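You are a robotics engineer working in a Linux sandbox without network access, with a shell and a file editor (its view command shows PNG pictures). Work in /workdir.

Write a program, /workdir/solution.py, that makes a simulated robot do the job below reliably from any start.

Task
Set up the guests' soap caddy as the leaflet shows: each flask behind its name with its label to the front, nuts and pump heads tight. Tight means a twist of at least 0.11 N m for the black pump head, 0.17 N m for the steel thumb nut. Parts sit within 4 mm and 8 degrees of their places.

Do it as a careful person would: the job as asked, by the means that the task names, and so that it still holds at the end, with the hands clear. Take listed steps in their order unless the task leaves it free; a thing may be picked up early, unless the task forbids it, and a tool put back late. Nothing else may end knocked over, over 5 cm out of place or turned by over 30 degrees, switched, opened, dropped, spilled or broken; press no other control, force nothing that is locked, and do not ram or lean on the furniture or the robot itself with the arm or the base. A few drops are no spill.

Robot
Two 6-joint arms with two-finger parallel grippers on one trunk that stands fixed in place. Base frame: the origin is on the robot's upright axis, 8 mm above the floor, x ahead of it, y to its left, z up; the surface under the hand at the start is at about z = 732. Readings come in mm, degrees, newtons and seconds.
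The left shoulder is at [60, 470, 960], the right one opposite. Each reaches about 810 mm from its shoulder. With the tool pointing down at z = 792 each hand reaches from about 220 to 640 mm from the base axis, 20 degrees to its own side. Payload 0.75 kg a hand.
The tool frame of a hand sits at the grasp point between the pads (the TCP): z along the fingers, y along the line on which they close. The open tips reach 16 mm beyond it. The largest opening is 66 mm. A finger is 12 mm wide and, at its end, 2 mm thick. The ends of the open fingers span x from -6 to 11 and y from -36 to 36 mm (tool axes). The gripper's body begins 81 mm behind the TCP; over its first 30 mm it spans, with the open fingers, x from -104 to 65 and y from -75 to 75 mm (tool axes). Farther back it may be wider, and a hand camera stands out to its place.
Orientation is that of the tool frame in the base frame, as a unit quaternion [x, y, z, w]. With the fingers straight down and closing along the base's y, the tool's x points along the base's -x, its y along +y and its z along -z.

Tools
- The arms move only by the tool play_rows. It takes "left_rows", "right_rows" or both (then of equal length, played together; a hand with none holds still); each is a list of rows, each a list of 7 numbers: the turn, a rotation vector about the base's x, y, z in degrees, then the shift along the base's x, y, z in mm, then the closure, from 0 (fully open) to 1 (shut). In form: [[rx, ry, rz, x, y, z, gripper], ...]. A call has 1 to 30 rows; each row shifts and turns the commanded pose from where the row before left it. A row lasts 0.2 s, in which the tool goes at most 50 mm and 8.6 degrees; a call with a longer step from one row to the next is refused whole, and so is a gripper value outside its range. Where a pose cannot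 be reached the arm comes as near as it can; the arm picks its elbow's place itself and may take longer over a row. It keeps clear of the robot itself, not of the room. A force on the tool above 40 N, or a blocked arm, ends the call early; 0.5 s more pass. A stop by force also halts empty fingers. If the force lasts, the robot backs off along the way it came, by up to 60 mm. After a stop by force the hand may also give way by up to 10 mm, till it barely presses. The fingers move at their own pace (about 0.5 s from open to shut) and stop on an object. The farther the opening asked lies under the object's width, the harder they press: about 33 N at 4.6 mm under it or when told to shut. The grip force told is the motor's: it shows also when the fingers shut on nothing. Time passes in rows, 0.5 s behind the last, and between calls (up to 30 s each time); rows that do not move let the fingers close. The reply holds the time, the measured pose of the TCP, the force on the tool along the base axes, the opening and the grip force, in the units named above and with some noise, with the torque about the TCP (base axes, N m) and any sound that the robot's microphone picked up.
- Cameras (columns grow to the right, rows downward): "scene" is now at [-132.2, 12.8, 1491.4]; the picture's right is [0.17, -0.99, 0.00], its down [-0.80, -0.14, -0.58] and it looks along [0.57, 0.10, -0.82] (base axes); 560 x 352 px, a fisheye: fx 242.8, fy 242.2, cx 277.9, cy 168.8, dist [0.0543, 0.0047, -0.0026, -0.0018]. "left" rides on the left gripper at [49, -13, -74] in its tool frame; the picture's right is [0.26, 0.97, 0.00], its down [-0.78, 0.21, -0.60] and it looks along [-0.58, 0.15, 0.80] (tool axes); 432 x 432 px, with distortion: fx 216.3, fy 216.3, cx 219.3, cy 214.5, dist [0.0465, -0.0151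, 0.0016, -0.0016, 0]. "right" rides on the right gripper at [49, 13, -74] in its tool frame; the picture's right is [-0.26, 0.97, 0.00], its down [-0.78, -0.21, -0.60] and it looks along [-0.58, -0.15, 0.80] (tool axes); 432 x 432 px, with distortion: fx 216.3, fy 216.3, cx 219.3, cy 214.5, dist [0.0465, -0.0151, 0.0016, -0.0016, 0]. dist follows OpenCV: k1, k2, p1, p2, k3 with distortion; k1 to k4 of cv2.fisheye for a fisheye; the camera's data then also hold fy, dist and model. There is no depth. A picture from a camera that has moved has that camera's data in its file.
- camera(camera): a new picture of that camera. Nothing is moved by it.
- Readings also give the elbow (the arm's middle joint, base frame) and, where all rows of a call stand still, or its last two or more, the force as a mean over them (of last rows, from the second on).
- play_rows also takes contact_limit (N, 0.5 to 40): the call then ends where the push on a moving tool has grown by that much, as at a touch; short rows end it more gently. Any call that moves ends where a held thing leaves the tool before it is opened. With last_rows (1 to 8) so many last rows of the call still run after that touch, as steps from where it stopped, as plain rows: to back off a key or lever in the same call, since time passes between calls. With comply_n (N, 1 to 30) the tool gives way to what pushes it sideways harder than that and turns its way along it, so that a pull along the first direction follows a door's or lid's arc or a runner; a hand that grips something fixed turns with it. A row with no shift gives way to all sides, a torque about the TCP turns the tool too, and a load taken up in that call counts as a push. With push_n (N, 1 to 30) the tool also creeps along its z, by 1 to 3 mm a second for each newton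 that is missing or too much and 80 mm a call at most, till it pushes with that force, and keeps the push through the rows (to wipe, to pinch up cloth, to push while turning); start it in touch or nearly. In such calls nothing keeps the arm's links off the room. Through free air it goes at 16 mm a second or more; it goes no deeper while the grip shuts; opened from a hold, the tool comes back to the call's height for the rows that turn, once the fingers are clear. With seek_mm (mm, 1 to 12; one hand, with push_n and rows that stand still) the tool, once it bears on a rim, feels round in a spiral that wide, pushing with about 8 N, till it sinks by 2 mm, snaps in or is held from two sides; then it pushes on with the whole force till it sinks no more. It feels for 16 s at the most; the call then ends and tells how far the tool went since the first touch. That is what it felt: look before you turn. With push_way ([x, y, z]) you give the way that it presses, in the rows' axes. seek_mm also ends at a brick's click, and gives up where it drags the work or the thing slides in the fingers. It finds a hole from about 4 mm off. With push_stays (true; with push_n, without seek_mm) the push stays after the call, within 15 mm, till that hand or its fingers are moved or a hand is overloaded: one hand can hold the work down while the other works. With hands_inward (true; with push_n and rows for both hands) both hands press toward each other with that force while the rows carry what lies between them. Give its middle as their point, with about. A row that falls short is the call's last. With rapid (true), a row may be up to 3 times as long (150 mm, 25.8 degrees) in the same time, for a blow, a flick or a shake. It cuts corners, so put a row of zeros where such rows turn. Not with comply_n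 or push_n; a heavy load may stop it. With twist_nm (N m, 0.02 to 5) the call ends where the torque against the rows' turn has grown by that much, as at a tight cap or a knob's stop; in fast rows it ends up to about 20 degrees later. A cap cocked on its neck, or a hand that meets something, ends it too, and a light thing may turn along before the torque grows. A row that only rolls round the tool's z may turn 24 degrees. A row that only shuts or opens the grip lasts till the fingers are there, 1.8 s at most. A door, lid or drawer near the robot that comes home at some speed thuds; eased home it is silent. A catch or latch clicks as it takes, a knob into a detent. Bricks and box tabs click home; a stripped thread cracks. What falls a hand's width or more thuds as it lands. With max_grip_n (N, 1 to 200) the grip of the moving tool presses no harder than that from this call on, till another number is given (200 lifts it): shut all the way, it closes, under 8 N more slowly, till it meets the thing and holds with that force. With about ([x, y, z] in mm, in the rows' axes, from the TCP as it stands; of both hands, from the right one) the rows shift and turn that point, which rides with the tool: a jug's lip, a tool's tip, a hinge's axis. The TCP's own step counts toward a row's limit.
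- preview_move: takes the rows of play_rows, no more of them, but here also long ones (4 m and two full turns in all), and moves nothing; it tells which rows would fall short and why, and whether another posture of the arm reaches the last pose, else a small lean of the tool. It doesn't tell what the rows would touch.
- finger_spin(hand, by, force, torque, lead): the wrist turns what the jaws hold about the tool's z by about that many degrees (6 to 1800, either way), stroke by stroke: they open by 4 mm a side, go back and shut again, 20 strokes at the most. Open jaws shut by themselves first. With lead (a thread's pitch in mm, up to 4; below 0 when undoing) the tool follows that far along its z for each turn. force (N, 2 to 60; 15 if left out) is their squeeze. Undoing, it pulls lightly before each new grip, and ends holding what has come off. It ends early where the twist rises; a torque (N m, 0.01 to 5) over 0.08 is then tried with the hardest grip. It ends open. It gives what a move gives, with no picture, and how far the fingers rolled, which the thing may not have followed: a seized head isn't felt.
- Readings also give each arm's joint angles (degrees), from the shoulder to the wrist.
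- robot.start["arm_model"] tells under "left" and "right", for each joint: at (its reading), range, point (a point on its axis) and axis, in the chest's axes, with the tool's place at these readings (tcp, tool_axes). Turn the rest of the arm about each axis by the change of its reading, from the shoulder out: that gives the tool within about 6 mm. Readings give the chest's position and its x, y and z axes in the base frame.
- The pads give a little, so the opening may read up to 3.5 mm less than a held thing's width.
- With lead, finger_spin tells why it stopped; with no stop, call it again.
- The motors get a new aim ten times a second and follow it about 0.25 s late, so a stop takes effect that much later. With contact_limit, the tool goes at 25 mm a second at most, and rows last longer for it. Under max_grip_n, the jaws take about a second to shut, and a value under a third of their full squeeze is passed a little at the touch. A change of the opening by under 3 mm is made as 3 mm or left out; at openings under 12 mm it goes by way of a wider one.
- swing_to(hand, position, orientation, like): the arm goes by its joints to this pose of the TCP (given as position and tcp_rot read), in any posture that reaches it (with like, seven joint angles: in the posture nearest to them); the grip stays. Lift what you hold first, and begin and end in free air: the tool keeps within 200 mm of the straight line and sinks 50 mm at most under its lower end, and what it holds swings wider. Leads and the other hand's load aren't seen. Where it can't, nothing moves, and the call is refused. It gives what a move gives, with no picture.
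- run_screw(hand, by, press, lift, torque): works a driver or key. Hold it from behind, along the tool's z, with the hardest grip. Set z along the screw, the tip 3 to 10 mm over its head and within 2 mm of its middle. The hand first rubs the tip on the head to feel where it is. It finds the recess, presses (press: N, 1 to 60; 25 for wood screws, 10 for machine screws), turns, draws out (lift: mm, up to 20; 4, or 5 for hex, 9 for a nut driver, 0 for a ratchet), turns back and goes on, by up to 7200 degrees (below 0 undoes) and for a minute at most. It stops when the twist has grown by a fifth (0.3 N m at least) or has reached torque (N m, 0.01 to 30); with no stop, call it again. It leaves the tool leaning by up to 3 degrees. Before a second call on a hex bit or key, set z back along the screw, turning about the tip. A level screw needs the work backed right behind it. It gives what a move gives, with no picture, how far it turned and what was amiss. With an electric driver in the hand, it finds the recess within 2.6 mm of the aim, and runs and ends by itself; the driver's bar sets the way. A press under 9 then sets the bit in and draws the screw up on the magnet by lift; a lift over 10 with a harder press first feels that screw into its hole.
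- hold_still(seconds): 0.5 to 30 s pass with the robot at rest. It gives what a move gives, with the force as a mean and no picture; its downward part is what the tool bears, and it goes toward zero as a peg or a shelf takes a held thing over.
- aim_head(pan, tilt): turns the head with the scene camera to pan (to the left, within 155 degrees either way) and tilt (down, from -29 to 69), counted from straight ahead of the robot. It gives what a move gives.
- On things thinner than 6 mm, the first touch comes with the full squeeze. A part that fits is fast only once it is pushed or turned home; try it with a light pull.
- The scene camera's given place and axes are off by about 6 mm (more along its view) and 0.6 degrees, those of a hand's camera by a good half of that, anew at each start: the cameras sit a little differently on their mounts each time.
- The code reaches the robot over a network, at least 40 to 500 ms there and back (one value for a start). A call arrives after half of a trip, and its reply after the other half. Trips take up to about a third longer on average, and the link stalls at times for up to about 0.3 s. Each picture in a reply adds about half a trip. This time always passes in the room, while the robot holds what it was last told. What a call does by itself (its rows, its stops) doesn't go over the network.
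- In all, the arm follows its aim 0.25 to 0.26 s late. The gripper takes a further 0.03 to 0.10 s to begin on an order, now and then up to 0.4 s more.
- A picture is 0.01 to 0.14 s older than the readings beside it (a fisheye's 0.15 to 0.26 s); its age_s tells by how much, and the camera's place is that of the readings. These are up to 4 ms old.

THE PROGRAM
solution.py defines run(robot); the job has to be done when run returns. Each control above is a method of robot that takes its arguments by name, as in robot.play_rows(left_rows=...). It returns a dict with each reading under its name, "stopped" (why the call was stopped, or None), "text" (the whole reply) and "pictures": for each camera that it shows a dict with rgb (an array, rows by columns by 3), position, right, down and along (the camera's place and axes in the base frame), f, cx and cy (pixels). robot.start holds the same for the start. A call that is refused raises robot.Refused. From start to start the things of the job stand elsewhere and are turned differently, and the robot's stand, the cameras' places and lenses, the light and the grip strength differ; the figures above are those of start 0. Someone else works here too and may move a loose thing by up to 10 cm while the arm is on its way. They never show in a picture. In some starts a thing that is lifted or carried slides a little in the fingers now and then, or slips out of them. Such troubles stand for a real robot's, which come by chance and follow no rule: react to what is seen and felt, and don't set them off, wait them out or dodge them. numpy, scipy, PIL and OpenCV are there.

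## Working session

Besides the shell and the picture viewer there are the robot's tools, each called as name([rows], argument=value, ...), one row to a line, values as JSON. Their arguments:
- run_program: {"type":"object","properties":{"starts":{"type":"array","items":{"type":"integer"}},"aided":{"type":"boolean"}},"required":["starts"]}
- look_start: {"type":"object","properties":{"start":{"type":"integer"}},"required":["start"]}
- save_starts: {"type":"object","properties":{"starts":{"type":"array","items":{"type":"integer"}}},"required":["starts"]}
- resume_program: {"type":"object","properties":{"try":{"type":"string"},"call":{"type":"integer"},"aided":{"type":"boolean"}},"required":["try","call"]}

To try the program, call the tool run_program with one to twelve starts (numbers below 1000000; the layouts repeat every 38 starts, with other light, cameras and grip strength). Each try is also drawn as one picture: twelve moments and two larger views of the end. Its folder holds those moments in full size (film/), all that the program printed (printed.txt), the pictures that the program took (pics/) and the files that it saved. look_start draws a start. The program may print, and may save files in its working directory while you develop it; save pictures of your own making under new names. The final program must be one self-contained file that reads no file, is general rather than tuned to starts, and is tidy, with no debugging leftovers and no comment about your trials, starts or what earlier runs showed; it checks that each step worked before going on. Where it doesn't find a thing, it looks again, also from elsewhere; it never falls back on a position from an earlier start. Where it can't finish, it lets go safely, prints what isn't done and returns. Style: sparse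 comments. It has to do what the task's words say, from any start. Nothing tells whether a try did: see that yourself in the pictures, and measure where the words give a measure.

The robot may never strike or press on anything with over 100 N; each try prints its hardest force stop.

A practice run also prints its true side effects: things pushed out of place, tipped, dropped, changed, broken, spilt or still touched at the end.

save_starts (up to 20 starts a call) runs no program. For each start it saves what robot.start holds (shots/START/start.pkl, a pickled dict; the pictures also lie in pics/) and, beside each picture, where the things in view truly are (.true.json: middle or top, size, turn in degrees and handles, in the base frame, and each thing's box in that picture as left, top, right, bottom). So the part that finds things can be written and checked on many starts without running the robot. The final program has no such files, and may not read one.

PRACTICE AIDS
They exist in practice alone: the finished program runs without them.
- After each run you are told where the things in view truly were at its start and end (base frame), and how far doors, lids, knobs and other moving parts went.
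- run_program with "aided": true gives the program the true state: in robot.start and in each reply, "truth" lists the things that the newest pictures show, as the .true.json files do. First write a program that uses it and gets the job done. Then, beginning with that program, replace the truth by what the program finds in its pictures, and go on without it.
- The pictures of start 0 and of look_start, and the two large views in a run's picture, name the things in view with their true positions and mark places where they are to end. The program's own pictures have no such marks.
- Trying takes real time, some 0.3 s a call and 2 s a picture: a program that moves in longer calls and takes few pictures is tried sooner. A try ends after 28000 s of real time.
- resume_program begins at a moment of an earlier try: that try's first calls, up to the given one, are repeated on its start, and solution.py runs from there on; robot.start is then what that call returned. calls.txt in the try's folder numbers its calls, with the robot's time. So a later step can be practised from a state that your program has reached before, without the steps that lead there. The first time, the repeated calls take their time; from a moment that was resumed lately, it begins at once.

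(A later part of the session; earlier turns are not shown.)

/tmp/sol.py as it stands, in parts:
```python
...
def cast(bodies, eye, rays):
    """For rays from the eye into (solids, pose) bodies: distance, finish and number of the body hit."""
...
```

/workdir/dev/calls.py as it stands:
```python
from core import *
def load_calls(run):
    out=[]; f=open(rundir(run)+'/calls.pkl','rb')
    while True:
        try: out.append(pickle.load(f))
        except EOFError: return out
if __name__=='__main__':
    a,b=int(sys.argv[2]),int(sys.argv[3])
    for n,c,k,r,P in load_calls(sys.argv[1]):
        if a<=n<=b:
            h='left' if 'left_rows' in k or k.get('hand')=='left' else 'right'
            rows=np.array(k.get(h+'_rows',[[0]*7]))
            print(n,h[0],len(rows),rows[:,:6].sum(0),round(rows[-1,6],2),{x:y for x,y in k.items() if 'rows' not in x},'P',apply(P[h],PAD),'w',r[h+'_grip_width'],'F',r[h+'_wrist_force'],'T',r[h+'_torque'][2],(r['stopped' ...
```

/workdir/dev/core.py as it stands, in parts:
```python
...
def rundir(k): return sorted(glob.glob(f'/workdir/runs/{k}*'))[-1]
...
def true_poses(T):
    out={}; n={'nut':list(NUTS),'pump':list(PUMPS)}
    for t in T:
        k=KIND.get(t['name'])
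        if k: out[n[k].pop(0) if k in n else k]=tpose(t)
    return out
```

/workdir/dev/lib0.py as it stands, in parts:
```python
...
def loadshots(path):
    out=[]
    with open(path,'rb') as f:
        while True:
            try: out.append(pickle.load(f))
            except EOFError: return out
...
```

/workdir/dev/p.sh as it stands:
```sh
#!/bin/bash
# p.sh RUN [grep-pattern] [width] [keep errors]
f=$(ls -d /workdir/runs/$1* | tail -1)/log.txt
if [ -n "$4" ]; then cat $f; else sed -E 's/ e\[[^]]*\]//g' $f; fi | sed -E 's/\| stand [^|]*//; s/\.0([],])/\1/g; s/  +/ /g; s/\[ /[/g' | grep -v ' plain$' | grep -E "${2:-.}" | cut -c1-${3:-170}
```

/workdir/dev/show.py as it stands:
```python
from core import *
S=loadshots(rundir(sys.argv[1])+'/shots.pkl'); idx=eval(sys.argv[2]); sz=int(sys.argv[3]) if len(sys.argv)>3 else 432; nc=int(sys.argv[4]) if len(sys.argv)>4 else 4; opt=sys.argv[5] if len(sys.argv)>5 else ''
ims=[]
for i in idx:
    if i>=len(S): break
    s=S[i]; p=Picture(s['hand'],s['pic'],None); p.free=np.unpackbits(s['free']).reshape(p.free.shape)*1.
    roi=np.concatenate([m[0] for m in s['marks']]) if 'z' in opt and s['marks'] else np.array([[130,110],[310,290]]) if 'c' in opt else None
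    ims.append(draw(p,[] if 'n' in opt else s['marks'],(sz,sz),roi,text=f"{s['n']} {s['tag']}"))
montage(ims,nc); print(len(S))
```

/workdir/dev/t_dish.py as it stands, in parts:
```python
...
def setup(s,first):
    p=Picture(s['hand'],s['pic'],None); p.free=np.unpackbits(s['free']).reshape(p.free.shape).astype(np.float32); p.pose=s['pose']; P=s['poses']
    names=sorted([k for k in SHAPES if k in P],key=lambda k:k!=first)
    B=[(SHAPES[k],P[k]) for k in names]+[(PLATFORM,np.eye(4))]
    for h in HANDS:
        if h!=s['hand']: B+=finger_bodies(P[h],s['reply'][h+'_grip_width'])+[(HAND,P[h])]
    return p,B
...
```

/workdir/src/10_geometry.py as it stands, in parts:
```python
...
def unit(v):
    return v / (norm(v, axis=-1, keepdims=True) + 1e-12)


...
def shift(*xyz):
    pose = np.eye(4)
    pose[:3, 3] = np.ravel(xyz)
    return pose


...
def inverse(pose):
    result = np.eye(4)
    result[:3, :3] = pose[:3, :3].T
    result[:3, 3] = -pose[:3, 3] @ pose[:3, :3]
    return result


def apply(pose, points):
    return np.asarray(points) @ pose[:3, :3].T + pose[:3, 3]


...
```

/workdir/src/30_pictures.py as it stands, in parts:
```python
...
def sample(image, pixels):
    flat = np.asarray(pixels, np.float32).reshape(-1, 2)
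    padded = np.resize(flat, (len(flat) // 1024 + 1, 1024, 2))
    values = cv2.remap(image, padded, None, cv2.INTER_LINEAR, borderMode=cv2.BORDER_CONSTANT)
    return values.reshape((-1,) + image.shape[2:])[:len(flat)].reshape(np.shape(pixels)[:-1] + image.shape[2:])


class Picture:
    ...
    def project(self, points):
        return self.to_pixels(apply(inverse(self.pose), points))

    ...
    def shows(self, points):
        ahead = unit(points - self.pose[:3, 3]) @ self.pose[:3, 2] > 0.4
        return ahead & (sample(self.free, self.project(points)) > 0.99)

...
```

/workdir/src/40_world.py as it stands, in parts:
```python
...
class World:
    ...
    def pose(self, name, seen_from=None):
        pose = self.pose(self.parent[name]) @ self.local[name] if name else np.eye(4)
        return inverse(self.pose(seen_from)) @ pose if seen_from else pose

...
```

```bash
cd /workdir; dev/p.sh 052_start388 '^==.*pump|stroke .*pump|Setback.*pump|down .*pump|left .*pump \[' 140 | head -24; echo; dev/p.sh 052_start380 '^==.*pump|stroke .*pump|Setback.*pump|down .*pump|left .*pump \[' 140 | grep -E '==|FIRM|STOP|left'; echo;  dev/p.sh 052_start385 'plate' 230 e | sed -E 's/(caddy|teal f|orange) [^|]*\|//g' | sed -n '2,22p'
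```

```text
== [793] third pump right lean 45 w31.5 to teal flask cost 2.0 [0. 0. 134.] 2 True
 [826] down third pump [-0.1 -0.1 -0.2 -0.5 1. 1.7] [-0.2, 2.2, 6.3] 30.4
Setback at the pump head on the teal flask: the right hand cannot reach so far
 [862] stroke third pump r38 w31.2 120/120 sum 120 Tz 0.13 g33 y[119] F [-9. -14. -0.] pad [-1.2 -1.3 11.7]
 [873] stroke third pump r38 w31.2 113/112 sum 233 Tz 0.16 g33 y[-133] F [-9. -14. -0.] pad [2.8 -1.6 13.8]
 [884] stroke third pump r38 w30.7 113/112 sum 346 Tz 0.19 g33 y[-22] F [-9. -13. -1.] pad [-1.7 3.1 13.8]
 [899] stroke third pump r30 w30.7 FIRM 14/14 sum 359 Tz 0.05 g33 y[-8] F [-9. -11. 0.] pad [-0. -0.4 16.7]
 [911] stroke third pump l30 w31.2 90/90 sum 449 Tz 0.11 g33 y[82] F [-12. 10. -0.] pad [1.3 -1.1 15.7]
 [926] stroke third pump r30 w31.2 105/105 sum 554 Tz 0.07 g32 y[141] F [-9. -14. 0.] pad [0.2 0.9 13. ]
 [938] stroke third pump r38 w30.7 82/82 sum 637 Tz 0.16 g33 y[-140] F [-9. -14. 1.] pad [-0.3 -0.8 15.9]
 [949] stroke third pump r30 w30.9 83/83 sum 720 Tz 0.00 g33 y[-124] F [-3. -6. 0.] pad [-1.3 0.5 11.9]
Setback at the pump head on the teal flask: the grip missed the third pump
== [989] second pump right lean 30 w31.5 to pink flask cost 1.1 [0. 0. 134.] 2 True
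 [1024] down second pump [0.4 -0.1 -0.1 -0.1 0.2 1. ] [2.4, 3.9, 9.6] 30.7
 [1025] stroke second pump r30 w30.7 25/25 sum 25 Tz 0.11 g33 y[25] F [-8. -9. 2.] pad [-0.2 -2. 11. ]
 [1037] stroke second pump r30 w31.2 135/135 sum 160 Tz 0.11 g33 y[159] F [-9. -11. -0.] pad [0.2 -1.9 15.2]
 [1047] stroke second pump r30 w30.7 105/105 sum 265 Tz 0.11 g33 y[-98] F [-8. -12. 1.] pad [0.2 -1. 13.7]
 [1057] stroke second pump r20 w30.7 120/120 sum 385 Tz 0.10 g33 y[21] F [-10. -11. 1.] pad [-0.4 0. 14.2]
 [1070] stroke second pump r30 w31.2 120/120 sum 505 Tz 0.11 g33 y[141] F [-7. -10. 0.] pad [-0.5 -1.1 14. ]
 [1082] stroke second pump r20 w31.2 105/105 sum 610 Tz -0.03 g33 y[-114] F [4. 4. 4.] pad [0.1 -1.2 12.2]
 [1096] stroke second pump r20 w31.2 109/110 sum 719 Tz 0.28 g33 y[-5] F [-8. -10. 0.] pad [-0.3 0.8 12.5]
 [1106] stroke second pump r20 w30.7 FIRM 6/14 sum 725 STOP Tz 0.15 g33 y[0] F [-2. -2. 2.] pad [-0.6 -0.8 14.8]
 [1116] stroke second pump r20 w30.7 FIRM 1/14 sum 726 STOP Tz -0.07 g33 y[-1] F [4. 5. 6.] pad [-0.9 0.5 15. ]
 [1120] left second pump [-0. -0.2 -2. 0.2 0. -4.6]

== [1165] third pump right lean -30 w21 to teal flask cost 7.1 [0. 0. 134.] -60 False
== [1209] third pump left lean 45 w31.5 to orange flask cost 1.8 [0. 0. 134.] 2 True
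 [1421] stroke third pump l20 w31.0 FIRM 2/14 sum 721 STOP Tz -0.04 g26 y[-7] F [0. 1. 0.] pad [-0.1 -3. 16.5]
 [1434] stroke third pump l20 w31.0 FIRM 7/14 sum 729 STOP Tz 0.00 g26 y[-2] F [-5. 6. -1.] pad [0.5 -0.7 16.7]
 [1438] left third pump [-0.3 -0. -2.8 0.1 0.3 -3.8]
== [1438] second pump right lean -50 w31.5 to teal flask cost 6.9 [0. 0. 134.] -60 False
== [1487] second pump right lean 38 w31.5 to pink flask cost 1.0 [0. 0. 134.] 2 True
 [1631] stroke second pump r38 w31.3 FIRM 11/14 sum 731 STOP Tz 0.00 g26 y[3] F [6. 5. 2.] pad [1.2 0.2 18.8]
 [1641] stroke second pump r38 w31.3 FIRM 4/14 sum 735 STOP Tz 0.02 g26 y[4] F [0. -0. -1.] pad [2.3 1.1 15.7]
 [1645] left second pump [0. 0. -4.5 -0.9 -0.3 -4.5]
== [1645] first pump right lean 38 w31.5 to teal flask cost 1.2 [0. 0. 134.] 2 True
 [1748] stroke first pump r20 w31.3 FIRM 13/14 sum 726 Tz 0.19 g26 y[-4] F [-10. -8. 0.] pad [1.4 -0.4 16.3]
 [1757] stroke first pump r20 w31.3 FIRM 10/14 sum 737 STOP Tz -0.01 g26 y[4] F [3. 4. 1.] pad [0.2 -0.1 14.9]
 [1761] left first pump [-0.1 0.1 -5.9 -0.7 -0. -5.1]

== [642] plate right lean 0 w42 to caddy cost 4.1 [0. 25.2 131. ] 0 True
#167 [646] right stand 0.80/18/1.1 | plate 0.81/815/0.8 e[179.4 -3.4 -0.3 -4.2]
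#168 [648] right stand 0.77/27/1.3 | plate 0.78/843/0.4 e[179.2 -3.6 -0.2 -4.2]
#169 [650] right stand 0.82/15/0.4 | plate 0.77/935/0.9 e[179.3 -3.8 -0.3 -4.2]
#170 [654] right plate 0.80/965/2.4 e[179.8 -4. 0.3 -4.4]
#171 [659] right   pink f 0.70/250/6.3 |  plate 0.72/1069/0.7 e[180. -1.6 -2.1 -3.3]
#172 [660] left   pink f 0.68/267/2.7 |  plate 0.64/536/4.4 e[-179.9 -1.5 -2.2 -4.3]
#173 [664] right   pink f 0.68/280/1.5 |  plate 0.73/1096/0.9 e[179.8 -1.1 -2.3 -3.7]
#174 [665] left   pink f 0.68/246/1.7 |  plate 0.65/546/3.7 e[179.9 -0.9 -2.3 -4.4]
#175 [668] right   pink f 0.61/316/2.8 |  plate 0.73/1093/1.0 e[-179.9 -0.7 -2.6 -4.5]
#176 [669] left   pink f 0.70/230/1.4 |  plate 0.68/578/2.4 e[-179.8 -0.6 -2.6 -4.8]
 [676] lowered plate [0.1 -0.1 -0.2 -0.9 1.1 19.8] [-6.3, -7.4, 4.7] 40.3
#177 [678] right   pink f 0.68/296/0.5 |  plate 0.73/1075/1.3 e[-179.7 -1.5 -1.8 -4.1]
#178 [679] left   pink f 0.70/238/0.8 |  plate 0.65/540/2.6 e[-179.6 -1.4 -1.8 -4.6]
 [694] lowered plate [-0.3 -1.1 0.4 -1.6 1.3 10.2] [-0.7, 0.9, 10.4] 40.0
#179 [696] right   pink f 0.61/338/3.2 |  plate 0.69/1114/5.9 e[179.9 -1.2 -1.7 -4.4]
#180 [697] left   pink f 0.70/222/0.6 |  plate 0.67/578/1.3 e[179.9 -1.2 -1.8 -4.4]
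 [710] lowered plate [0.6 1.7 -0.3 -0.5 -1. 18.1] [-6.5, -8.4, 5.2] 24.4
#181 [712] right   pink f 0.30/292/3.2 |  plate 0.16/836/2.8 e[179.6 2.5 -4. -19.6]
#182 [713] left   pink f 0.11/244/1.8 |  plate 0.25/627/1.7 e[179.6 2.5 -4. -19.6]
Setback at the lock plate: the plate is not in the hand as it was
```

```bash
cd /workdir; dev/p.sh 052_start388 '^==.*pump|stroke .*pump|Setback.*pump|down .*pump|left .*pump \[' 140 | tail -n +25 | grep third; cd dev; python3 calls.py 052_start388 914 962 | awk '$4=="[0." || $3>9' | cut -c1-150 ; python3 calls.py 052_start385 686 723 | sed -E 's/ T .*[0-9] / /; s/\{\}//' | cut -c1-130 | awk 'NR<10 || NR>16'; python3 show.py 052_start385 "[178,180,181,182]" 400 4 n
```

```text
 [1238] stroke third pump l30 w30.9 FIRM 14/14 sum 734 Tz 0.04 g33 y[-110] F [8. -12. -2.] pad [-0.7 -1.1 17.1]
 [1249] stroke third pump l30 w30.7 FIRM 14/14 sum 748 Tz 0.04 g33 y[-96] F [10. -11. 0.] pad [-0.3 1.7 17.7]
 [1259] stroke third pump l30 w31.2 FIRM 14/14 sum 762 Tz 0.10 g33 y[-91] F [10. -15. -4.] pad [0.1 0.8 13.4]
 [1270] stroke third pump l30 w31.2 FIRM 14/14 sum 776 Tz 0.09 g33 y[-86] F [2. -5. -0.] pad [-0.5 1.1 16.9]
 [1280] stroke third pump l30 w31.2 FIRM 14/14 sum 789 Tz 0.07 g34 y[-85] F [6. -11. -1.] pad [-0.6 0.7 14.5]
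 [1290] stroke third pump l30 w31.2 FIRM 14/14 sum 803 Tz 0.08 g32 y[-83] F [7. -11. -1.] pad [-1. -0.4 14.2]
 [1300] stroke third pump l30 w31.2 FIRM 14/14 sum 817 Tz 0.09 g33 y[-79] F [11. -13. -3.] pad [-1.6 0.6 15. ]
 [1309] stroke third pump l30 w31.2 FIRM 14/14 sum 831 Tz 0.06 g33 y[-89] F [7. -10. 0.] pad [-0.8 1.1 17.1]
 [1318] stroke third pump l30 w31.2 FIRM 14/14 sum 845 Tz 0.04 g33 y[-80] F [6. -8. -1.] pad [-1. 1.2 15.2]
 [1329] stroke third pump l30 w31.2 60/60 sum 720 Tz 0.03 g33 y[-44] F [-12. 12. -0.] pad [-1.5 0.6 16.9]
 [1338] stroke third pump l38 w31.2 FIRM 14/14 sum 734 Tz 0.10 g33 y[-33] F [-9. 9. -0.] pad [-1.1 0.3 16.4]
 [1352] stroke third pump l38 w30.7 FIRM 13/14 sum 747 Tz 0.15 g33 y[-22] F [9. -14. -0.] pad [-0.7 -0.9 18.5]
 [1363] stroke third pump l38 w31.2 FIRM 13/14 sum 760 Tz 0.28 g34 y[-9] F [9. -14. -2.] pad [0.1 -0.6 15. ]
 [1367] left third pump [0.4 0.2 -104.8 -0.5 -0.6 -4.6]
914 l 22 [  32.3   21.8   93.9 -230.1  376.8  104.2] 0.33 {} P [ 265.6  413.5 1087. ] w 44.2 F [4.6, -1.5, 2.6] T 0.01 
915 r 3 [0. 0. 0. 0. 0. 0.] 0.33 {} P [ 265.7 -408.5 1087.5] w 43.7 F [5.3, 0.7, 2.7] T 0.02 
916 r 22 [  31.2  -19.9   93.5  239.9  377.1 -146.8] 0.33 {} P [504.7 -32.8 929.2] w 43.7 F [-13.1, -10.0, -1.8] T 0.07 
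919 r 10 [ -1.7   2.2  -0.1  -4.5  31.3 -75.7] 0.33 {} P [501.4  -3.8 888.6] w 43.7 F [-12.6, -10.9, -2.0] T 0.05 
925 r 3 [0. 0. 0. 0. 0. 0.] 1.0 {} P [500.8  -2.3 889.1] w 31.2 F [10.9, 7.8, 10.0] T 0.09 
926 r 17 [  -2.4    2.2 -106.5   -1.9   -1.8   -5.8] 1.0 {'twist_nm': 0.12} P [500.1  -4.1 888.8] w 31.2 F [-9.0, -14.3, 0.0] T 0.07 
927 r 3 [0. 0. 0. 0. 0. 0.] 0.33 {} P [499.9  -4.1 889.1] w 44.2 F [-7.9, -10.8, -1.8] T 0.15 
929 r 3 [0. 0. 0. 0. 0. 0.] 0.33 {} P [463.7  -8.3 942.9] w 44.2 F [4.3, 6.3, -1.6] T 0.06 
930 r 18 [ 15.7  -2.4  74.4  25.7 -27.8 -39.7] 0.33 {} P [486.8 -37.7 930.6] w 44.2 F [1.5, 1.6, 3.7] T 0.13 
934 r 10 [ -2.4   2.    0.2  13.3  31.3 -73. ] 0.33 {} P [498.3  -6.7 884.5] w 44.2 F [-7.2, -7.6, 0.0] T 0.1 
937 r 3 [0. 0. 0. 0. 0. 0.] 1.0 {} P [500.6  -5.1 891.6] w 30.7 F [3.3, 3.9, 1.1] T -0.03 
938 r 14 [ -3.9   3.  -83.8  -5.   -2.9 -32.7] 1.0 {'twist_nm': 0.12} P [500.4  -5.7 890.7] w 30.7 F [-9.2, -13.9, 0.8] T 0.16 
939 r 3 [0. 0. 0. 0. 0. 0.] 0.33 {} P [499.9  -6.6 886.6] w 43.7 F [-9.8, -15.4, -1.7] T 0.12 
941 r 3 [0. 0. 0. 0. 0. 0.] 0.33 {} P [460.3  -7.6 936.4] w 43.7 F [7.6, 12.0, -0.1] T 0.12 
942 r 24 [ 13.6  23.  103.8  42.8 -23.6 -26.2] 0.33 {} P [501.1 -34.6 933.5] w 43.7 F [-1.1, 0.0, 1.5] T 0.06 
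948 r 3 [0. 0. 0. 0. 0. 0.] 1.0 {} P [499.8  -5.8 887. ] w 30.9 F [0.5, 1.0, 1.5] T -0.1 
949 r 15 [ -1.5   1.6 -85.   -1.3   2.3  -1.1] 1.0 {'twist_nm': 0.12} P [498.4  -3.7 886.5] w 30.9 F [-2.8, -6.3, 0.5] T 0.0 
950 r 3 [0. 0. 0. 0. 0. 0.] 0.33 {} P [497.2  -2.3 886.4] w 43.9 F [-0.5, -1.4, 1.9] T -0.02 
952 r 3 [0. 0. 0. 0. 0. 0.] 0.33 {} P [469.6  -4.3 938.4] w 43.9 F [8.5, 11.3, 1.0] T 0.07 
961 r 3 [0. 0. 0. 0. 0. 0.] 1.0 {} P [501.1  -6.2 889.6] w 40.8 F [9.7, 6.9, 0.7] T 0.01 
686 r 3 [-0.4 -0.1  0.2  0.8 -0.6 -2.6] 1.0  P [454.7 -81.9 884.7] w 40.3 F [-1.6, -2.4, 0.8] 
687 r 3 [ 0.   0.5 -0.1 -0.7  0.  -2.9] 1.0  P [454.5 -82.  881.1] w 40.3 F [-1.9, -2.3, 0.5] 
688 r 3 [-0.1  0.2  0.  -0.  -0.  -2.7] 1.0  P [455.  -81.5 880.3] w 40.3 F [0.0, 0.5, 0.9] 
689 r 3 [-0.5  0.5 -0.1 -1.2 -1.6 -2.8] 1.0  P [453.3 -82.7 877.1] w 40.0 F [-3.9, -4.7, -1.3] 
690 r 3 [ 0.1 -0.5 -0.1  2.1  0.9 -2.4] 1.0  P [454.5 -82.2 875.2] w 40.0 F [-2.1, -1.9, 1.4] 
691 r 3 [ 0.1  0.3 -0.2 -0.8  0.5 -2.9] 1.0  P [454.7 -82.1 873.3] w 40.0 F [-2.6, -3.1, 1.7] 
692 r 3 [-0.2  0.2  0.2 -0.4 -0.  -2.7] 1.0  P [454.7 -82.  873. ] w 40.0 F [-6.5, -7.2, 3.2] 
693 r 3 [-0.5 -0.1  0.3 -0.5  0.2 -2.6] 1.0  P [455.  -81.7 872.9] w 40.0 F [1.3, 1.3, 9.9] 
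694 r 3 [-0.5  0.4  0.  -1.2 -1.2 -2.8] 1.0  P [455.1 -81.8 872.9] w 40.0 F [-0.7, 0.9, 10.4] 
704 r 3 [-0.4  0.1 -0.3 -0.1 -1.  -2.8] 1.0  P [450.4 -83.5 889.5] w 40.0 F [-2.7, -3.3, -0.8] 
705 r 3 [ 0.5 -0.4  0.   1.9  2.  -2.6] 1.0  P [452.4 -82.5 886.8] w 40.0 F [-2.6, -2.9, -0.7] 
706 r 3 [-0.1  0.4  0.5 -2.6  2.2 -3. ] 1.0  P [452.6 -81.8 885.1] w 40.0 F [0.9, 0.6, 1.7] 
707 r 3 [-0.5  0.5 -0.  -1.3 -1.3 -2.8] 1.0  P [452.  -82.3 882.3] w 40.0 F [-1.4, -3.3, 0.9] 
708 r 3 [ 0.2 -0.   0.1  0.6  1.1 -2.7] 1.0  P [452.  -82.3 882.3] w 40.0 F [-1.6, -0.9, 4.5] 
709 r 3 [-0.   0.1 -0.2 -0.1  0.2 -2.7] 1.0  P [452.1 -82.2 882.3] w 40.0 F [-1.1, -1.7, 4.4] 
710 r 3 [-0.1  0.2 -0.1  0.6 -0.8 -2.7] 1.0  P [452.6 -81.9 880.7] w 24.4 F [-6.5, -8.4, 5.2] 
711 r 6 [-0.9  0.9  0.2 -0.5 -0.2 24.2] 1.0  P [448.5 -82.6 894.6] w 23.7 F [-8.5, -9.7, -2.4] 
714 l 3 [-0.4 -0.2  0.2  0.6  1.4  4.8] 0.0  P [333.    1.2 963.2] w 65.9 F [-0.6, 3.7, 0.8] 
715 r 3 [ 0.5 -0.5  0.1 -0.   0.6  5.9] 1.0  P [447.  -81.9 897.5] w 23.7 F [-3.7, -5.8, -2.9] 
716 r 7 [ 1.7 -1.3  0.1 -0.2 -0.1 45.2] 1.0  P [448.5 -80.8 923.1] w 23.7 F [-2.0, -2.0, -4.9] 
718 l 3 [0. 0. 0. 0. 0. 0.] 0.0  P [333.    1.2 963.2] w 65.9 F [-0.2, 3.4, 0.3] 
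719 l 13 [  7.4   6.1 -16.6  25.9  72.6 102. ] 0.0  P [ 349.4   62.8 1056.2] w 65.9 F [1.5, -4.0, -1.6] 
721 r 30 [   4.7   29.8 -142.6 -206.6   29.1 -178.2] 1.0  P [274.1 -40.1 863.9] w 22.9 F [-3.2, -4.0, -1.9] (right hand): the forc
722 l 3 [ 0.7  0.4 -0.   0.  -0.8 -6.6] 0.0  P [ 349.8   63.  1056.4] w 65.9 F [0.7, 0.5, 3.5] 
723 r 3 [ 0.7 -0.4  0.   0.9  1.4  6.1] 1.0  P [274.6 -41.6 864.1] w 22.6 F [-3.2, -4.6, -2.2] 
202
```

View /workdir/pics/m.png

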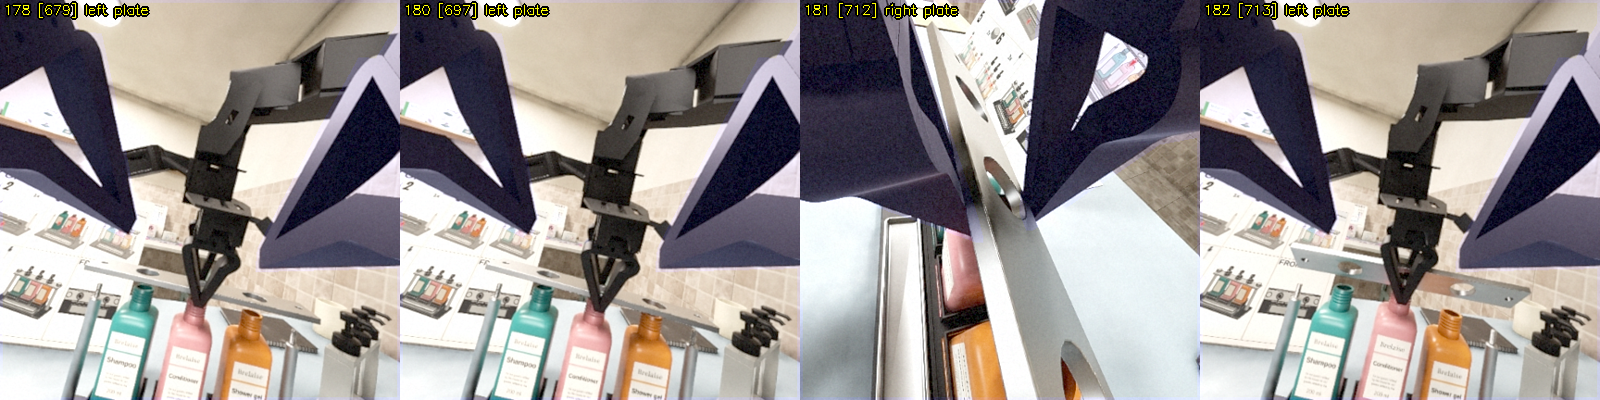

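```bash
cd /workdir; for s in 380 381 386 388 389 390; do echo $s $(dev/p.sh 052_start$s '^==.*plate|(lowered|down) plate' 130 | sed -E 's/.*(lean -?[0-9]+).*(cost [0-9.]+).*/\1 \2/; s/\[[0-9]+\] (lowered|down) plate//; s/\] \[.*/]/'); done; grep -B2 -h 'Setback at the left thumb' runs/052_start390/log.txt | sed -E 's/ e\[[^]]*\]//g'; grep -B3 -h 'Setback at the right thumb' runs/052_start389/log.txt | cut -c1-200;  grep -B2 -h 'missed the orange' runs/052_start380/log.txt | cut -c1-200; grep -B2 -h 'dish is not where' runs/052_start380/log.txt | cut -c1-200; cd dev; python3 calls.py 052_start389 356 366 | cut -c1-130;  python3 calls.py 052_start380 535 544 | cut -c1-130
```

```text
380 lean 30 cost 3.3 [0.5 0.6 -0. 0.3 0.6 8. ] [0.1 0.6 -0.3 0.5 0.4 -1.4]
381 lean -20 cost 4.0 [-0.8 -1.4 0. 0.8 -0.7 9.8] [0.1 -0.2 0.2 -0.3 0.5 1.8]
386 lean -20 cost 0.8 [-0.4 -0.3 -0.1 -0.6 0.3 18.3] [-0.9 -0.6 0.3 -0.1 0.9 9.4] [0.4 -0.1 0.3 -0.5 0.6 -1.4]
388 lean 20 cost 0.2 [-0.2 -0.2 0.4 0.4 -0.3 19.2] [-1.5 -1.1 0.5 -0.6 0.6 8.4] [0.1 0.5 0.4 0.4 1.6 -0.2]
389 lean 0 cost 0.4 [0.9 0.8 -0.1 -0.2 0.1 8.5] [-0.1 0.1 -0.1 0.6 -0.7 -0.2]
390 lean -10 cost 0.1 [-1.3 0.8 0.1 -0.4 -0.4 8.3] [0.1 0.4 0.2 0.1 0.8 -0.6]
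#92 [322] left caddy 0.53/190/2.8 | stand 0.36/215/1.2 | second 0.73/158/4.8
#93 [327] left caddy 0.27/745/2.2 | stand 0.49/105/0.6 | plate 0.18/366/0.7 | teal f 0.26/244/2.6 | pink f 0.00/146/0.0 | orange 0.00/93/0.0 | second 0.65/158/1.1
Setback at the left thumb nut: the caddy is not where it was
#108 [351] right caddy 0.60/265/4.2 e[-0.1  2.4 -1.8 -4.2] | stand 0.83/73/0.7 | first  0.60/204/1.7 e[104.4   1.1   1.3  -4.1]
#109 [353] right caddy 0.64/210/1.4 e[-0.1  2.4 -1.9 -4.2] | stand 0.78/64/1.0 | first  0.61/212/0.8 e[103.9   1.2   1.4  -4.2]
#110 [355] right caddy 0.80/120/1.0 e[-0.1  2.4 -2.  -4.2] | first  0.57/232/0.8 e[103.3   1.1   1.7  -4.2]
Setback at the right thumb nut: the grip missed the first nut
#158 [531] left caddy 0.63/938/0.6 e[ 0.7 -0.6 -1.1 -4.6] | stand 0.65/16/0.2 | orange 0.78/393/2.5 e[ 0.1 -3.3 -0.5 -6.2]
#159 [534] left caddy 0.64/845/0.8 e[ 0.7 -0.6 -1.1 -4.6] | stand 0.60/14/0.2 | orange 0.78/470/1.9 e[ 0.2 -3.4 -0.2 -6.1]
Setback at the orange flask: the grip missed the orange flask
#11 [35] left dish 0.79/360/4.0 e[-0.4 -5.  -0.3 -3.9]
#12 [39] left dish 0.00/363/0.0 e[ -2.4 -44.  -85.3  -3.9]
Setback at the drip dish: the dish is not where it was
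356 r 4 [  0.4  -0.4  -0.4   2.2   6.2 -17.9] 0.44 {} P [ 299.  -279.7  748.6] w 37.4 F [0.1, 0.0, 2.2] T 0.04 
357 r 3 [-0.2  0.5 -0.  -1.9 -0.3 -0.1] 0.44 {} P [ 296.2 -280.   748.1] w 37.4 F [-3.1, -1.7, 1.7] T 0.0 
358 r 3 [ 0.2 -0.8 -0.1  2.7  0.9  0. ] 0.44 {} P [ 296.5 -279.7  748. ] w 37.9 F [-3.9, -2.9, 7.8] T 0.03 
359 r 3 [-0.  -0.4 -0.1  1.2  0.4 -0. ] 0.44 {} P [ 297.1 -279.6  748.1] w 38.7 F [-5.7, -4.6, 14.8] T 0.04 
360 r 3 [ 0.   0.   0.   0.   0.  29.4] 0.44 {} P [ 295.3 -281.3  767.5] w 37.4 F [0.5, -0.6, -5.2] T -0.08 
361 r 4 [ 1.6 -1.2 -0.2  6.   3.5 11.7] 0.44 {} P [ 299.3 -277.6  779.3] w 37.4 F [-2.4, -0.2, -4.8] T 0.02 
362 r 4 [ -1.8   1.4   0.3  -4.3  -3.1 -17.6] 0.44 {} P [ 298.8 -279.1  771.5] w 37.4 F [-2.6, -1.8, 2.0] T 0.0 
363 r 3 [0. 0. 0. 0. 0. 0.] 1.0 {} P [ 298.8 -279.   771. ] w 0.0 F [-5.1, -2.9, 1.5] T 0.02 
364 l 3 [-0.   0.2 -0.1  1.6 -1.  -0.7] 0.0 {} P [ 266.5  411.7 1088.4] w 65.7 F [0.7, 1.1, -0.6] T -0.05 
365 r 3 [ 0.2 -0.2 -0.1  0.1 -0.1  2.1] 1.0 {} P [ 298.4 -278.7  771. ] w 0.0 F [-0.9, 0.0, 0.1] T 0.03 
366 r 3 [0. 0. 0. 0. 0. 0.] 0.44 {} P [ 298.5 -278.9  770.9] w 37.0 F [-1.6, -1.2, -0.4] T -0.02 
535 l 4 [-0.9 -2.5 -0.1 -4.7 -9.7  5. ] 0.35 {} P [493.7 197.3 863.1] w 43.6 F [11.5, -4.3, 0.2] T -0.08 
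536 l 3 [ 0.1  0.4  0.1 -3.5  1.1 -3.7] 0.35 {} P [489.9 197.9 855.7] w 43.6 F [11.7, -5.7, -1.7] T -0.09 
537 l 3 [0. 0. 0. 0. 0. 0.] 1.0 {} P [489.  197.2 855.3] w 37.4 F [12.4, -4.8, 0.8] T -0.06 
538 l 3 [ 0.3  0.6  0.  -0.3  0.7 -5.3] 1.0 {} P [489.  197.2 855.2] w 37.4 F [7.4, -2.7, 0.7] T -0.07 
539 l 3 [0. 0. 0. 0. 0. 0.] 0.35 {} P [489.  197.2 855.2] w 42.5 F [7.1, -1.8, -1.3] T -0.06 
540 l 8 [ 0.9  1.7  0.2 18.2 22.  33.4] 0.35 {} P [506.7 218.6 899.8] w 42.5 F [-14.0, 3.8, -2.2] T 0.1 
541 r 3 [-0.1  0.1 -0.   1.8  0.4 -0.7] 0.0 {} P [ 266.5 -409.3 1087.4] w 65.9 F [3.5, 1.2, 5.0] T -0.03 
542 l 30 [  36.8    1.9  130.8 -243.8  192.9  182.5] 0.35 {} P [ 268.2  409.6 1089.8] w 42.5 F [5.5, -0.7, 2.8] T -0.01 
543 l 2 [0. 0. 0. 0. 0. 0.] 0.35 {} P [ 267.9  409.8 1089.8] w 42.5 F [6.0, -1.6, 3.2] T -0.03 
```

```bash
cd /workdir; dev/p.sh 052_start381 'dish' 170 e | sed -E 's/caddy [0-9./]* //' | tail -n +22 | tail -18; cd dev; cat > t_tone.py <<'EOF'
from t_dish import *
R={}
for st in (380,381,382,383,385,386,388,389,390):
    S=loadshots(rundir(f'052_start{st}')+'/shots.pkl')
    for s in S[:110]:
        T=true_poses(s['truth'] or [])
        if 'caddy' not in s['poses'] or 'caddy' not in T: continue
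        seat=shift(0,-31.1,10)
        d=norm((inverse(T['caddy']@seat)@T['dish'])[:3,3]) if 'dish' in T else 50
        if 4<d<150: continue
        s['poses']['dish']=s['poses']['caddy']@seat
        p,B=setup(s,'dish'); eye=p.pose[:3,3]; pts=apply(B[0][1],box(np.linspace(-75,75,16),(-8,0,8),(13.5,))); pts=pts[p.shows(pts)]
        pts=pts[cast(B,eye,unit(pts-eye))[2]==0]
        if len(pts)>8: R.setdefault((d<5,s['hand']=='scene'),[]).append(100*np.median(sample(p.tone,p.project(pts))[:,0]))
for k,v in sorted(R.items()): print(k,len(v),np.percentile(v,[0,2,10,50,90,98,100]).round())
EOF
timeout 500 python3 t_tone.py
```

```text
#57 [165] right e[-0.2 1.8 -2.1 0.2] | dish 0.82/300/1.9 e[179.4 2.1 -3.1 -1.3]
#58 [168] right e[-0.2 1.8 -2.1 0.2] | dish 0.83/304/0.4 e[179.4 2.1 -3.1 -1.2]
#59 [170] right e[-0.2 1.8 -2. 0.2] | dish 0.81/327/1.4 e[179.4 1.8 -3.6 -1.5]
#60 [175] right e[-0.2 1.8 -2. 0.2] | dish 0.83/294/3.3 e[-179.8 1.3 -3.6 -0. ]
#61 [178] right e[-0.2 1.8 -2. 0.2] | dish 0.83/294/0.2 e[-179.7 1.2 -3.7 -0.9]
#62 [179] left e[-0.2 2. -2.1 -0.4] | dish 0.72/318/1.5 e[-179.7 1.4 -3.7 -1.3]
#63 [182] right e[-0.2 2. -2.1 -0.4] | dish 0.61/296/1.1 e[-179.4 1.2 -2.6 -0.9]
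#64 [183] left e[-0.2 2. -2. -0.3] | dish 0.72/336/1.5 e[-179.3 1.2 -2.5 -0.6]
#65 [186] right e[-0.2 2. -2. -0.3] | dish 0.79/297/5.4 e[179.1 1.4 -3.3 -1.2]
#66 [187] left e[-0.2 2. -2. -0.3] | dish 0.62/334/5.4 e[179.1 1.4 -2.7 -0.7]
 [194] lowered dish [-0.7 -1.2 -0.1 0.2 -0.6 2. ] [-1.6, -3.5, 4.6] 2.0
#67 [196] right e[-0.2 2. -2. -0.3] | dish 0.80/298/1.4 e[179.5 1.5 -2.2 -1.6]
#68 [197] left e[-0.2 2. -2. -0.3] | dish 0.70/225/4.3 e[179.4 1.5 -2.2 -1.6]
 [197] down dish [0.7 2.1 -0.3 -1.9 0.7 1.7] [3, 4.6, 5.3] 2.0
#69 [201] left e[-0.4 1.8 -2. -0.3] | dish 0.77/286/1.7 e[178. 3.6 -3.9 -2.6]
#70 [202] right e[-0.3 1.7 -2. -0.3] | dish 0.83/297/2.2 e[179.3 1.9 -2.8 -1.4]
 [202] left dish [0.7 2.4 -0.3 -2.3 1.2 1.9]
** CHECKPOINT 202 t 359.9 cpu 78 done drip dish
(np.False_, False) 127 [ 3.  9. 14. 23. 48. 68. 84.]
(np.False_, True) 16 [ 5.  7. 10. 18. 45. 45. 45.]
(np.True_, False) 183 [ 10.  25.  41.  65. 111. 135. 154.]
(np.True_, True) 9 [46. 48. 54. 82. 86. 88. 88.]
```

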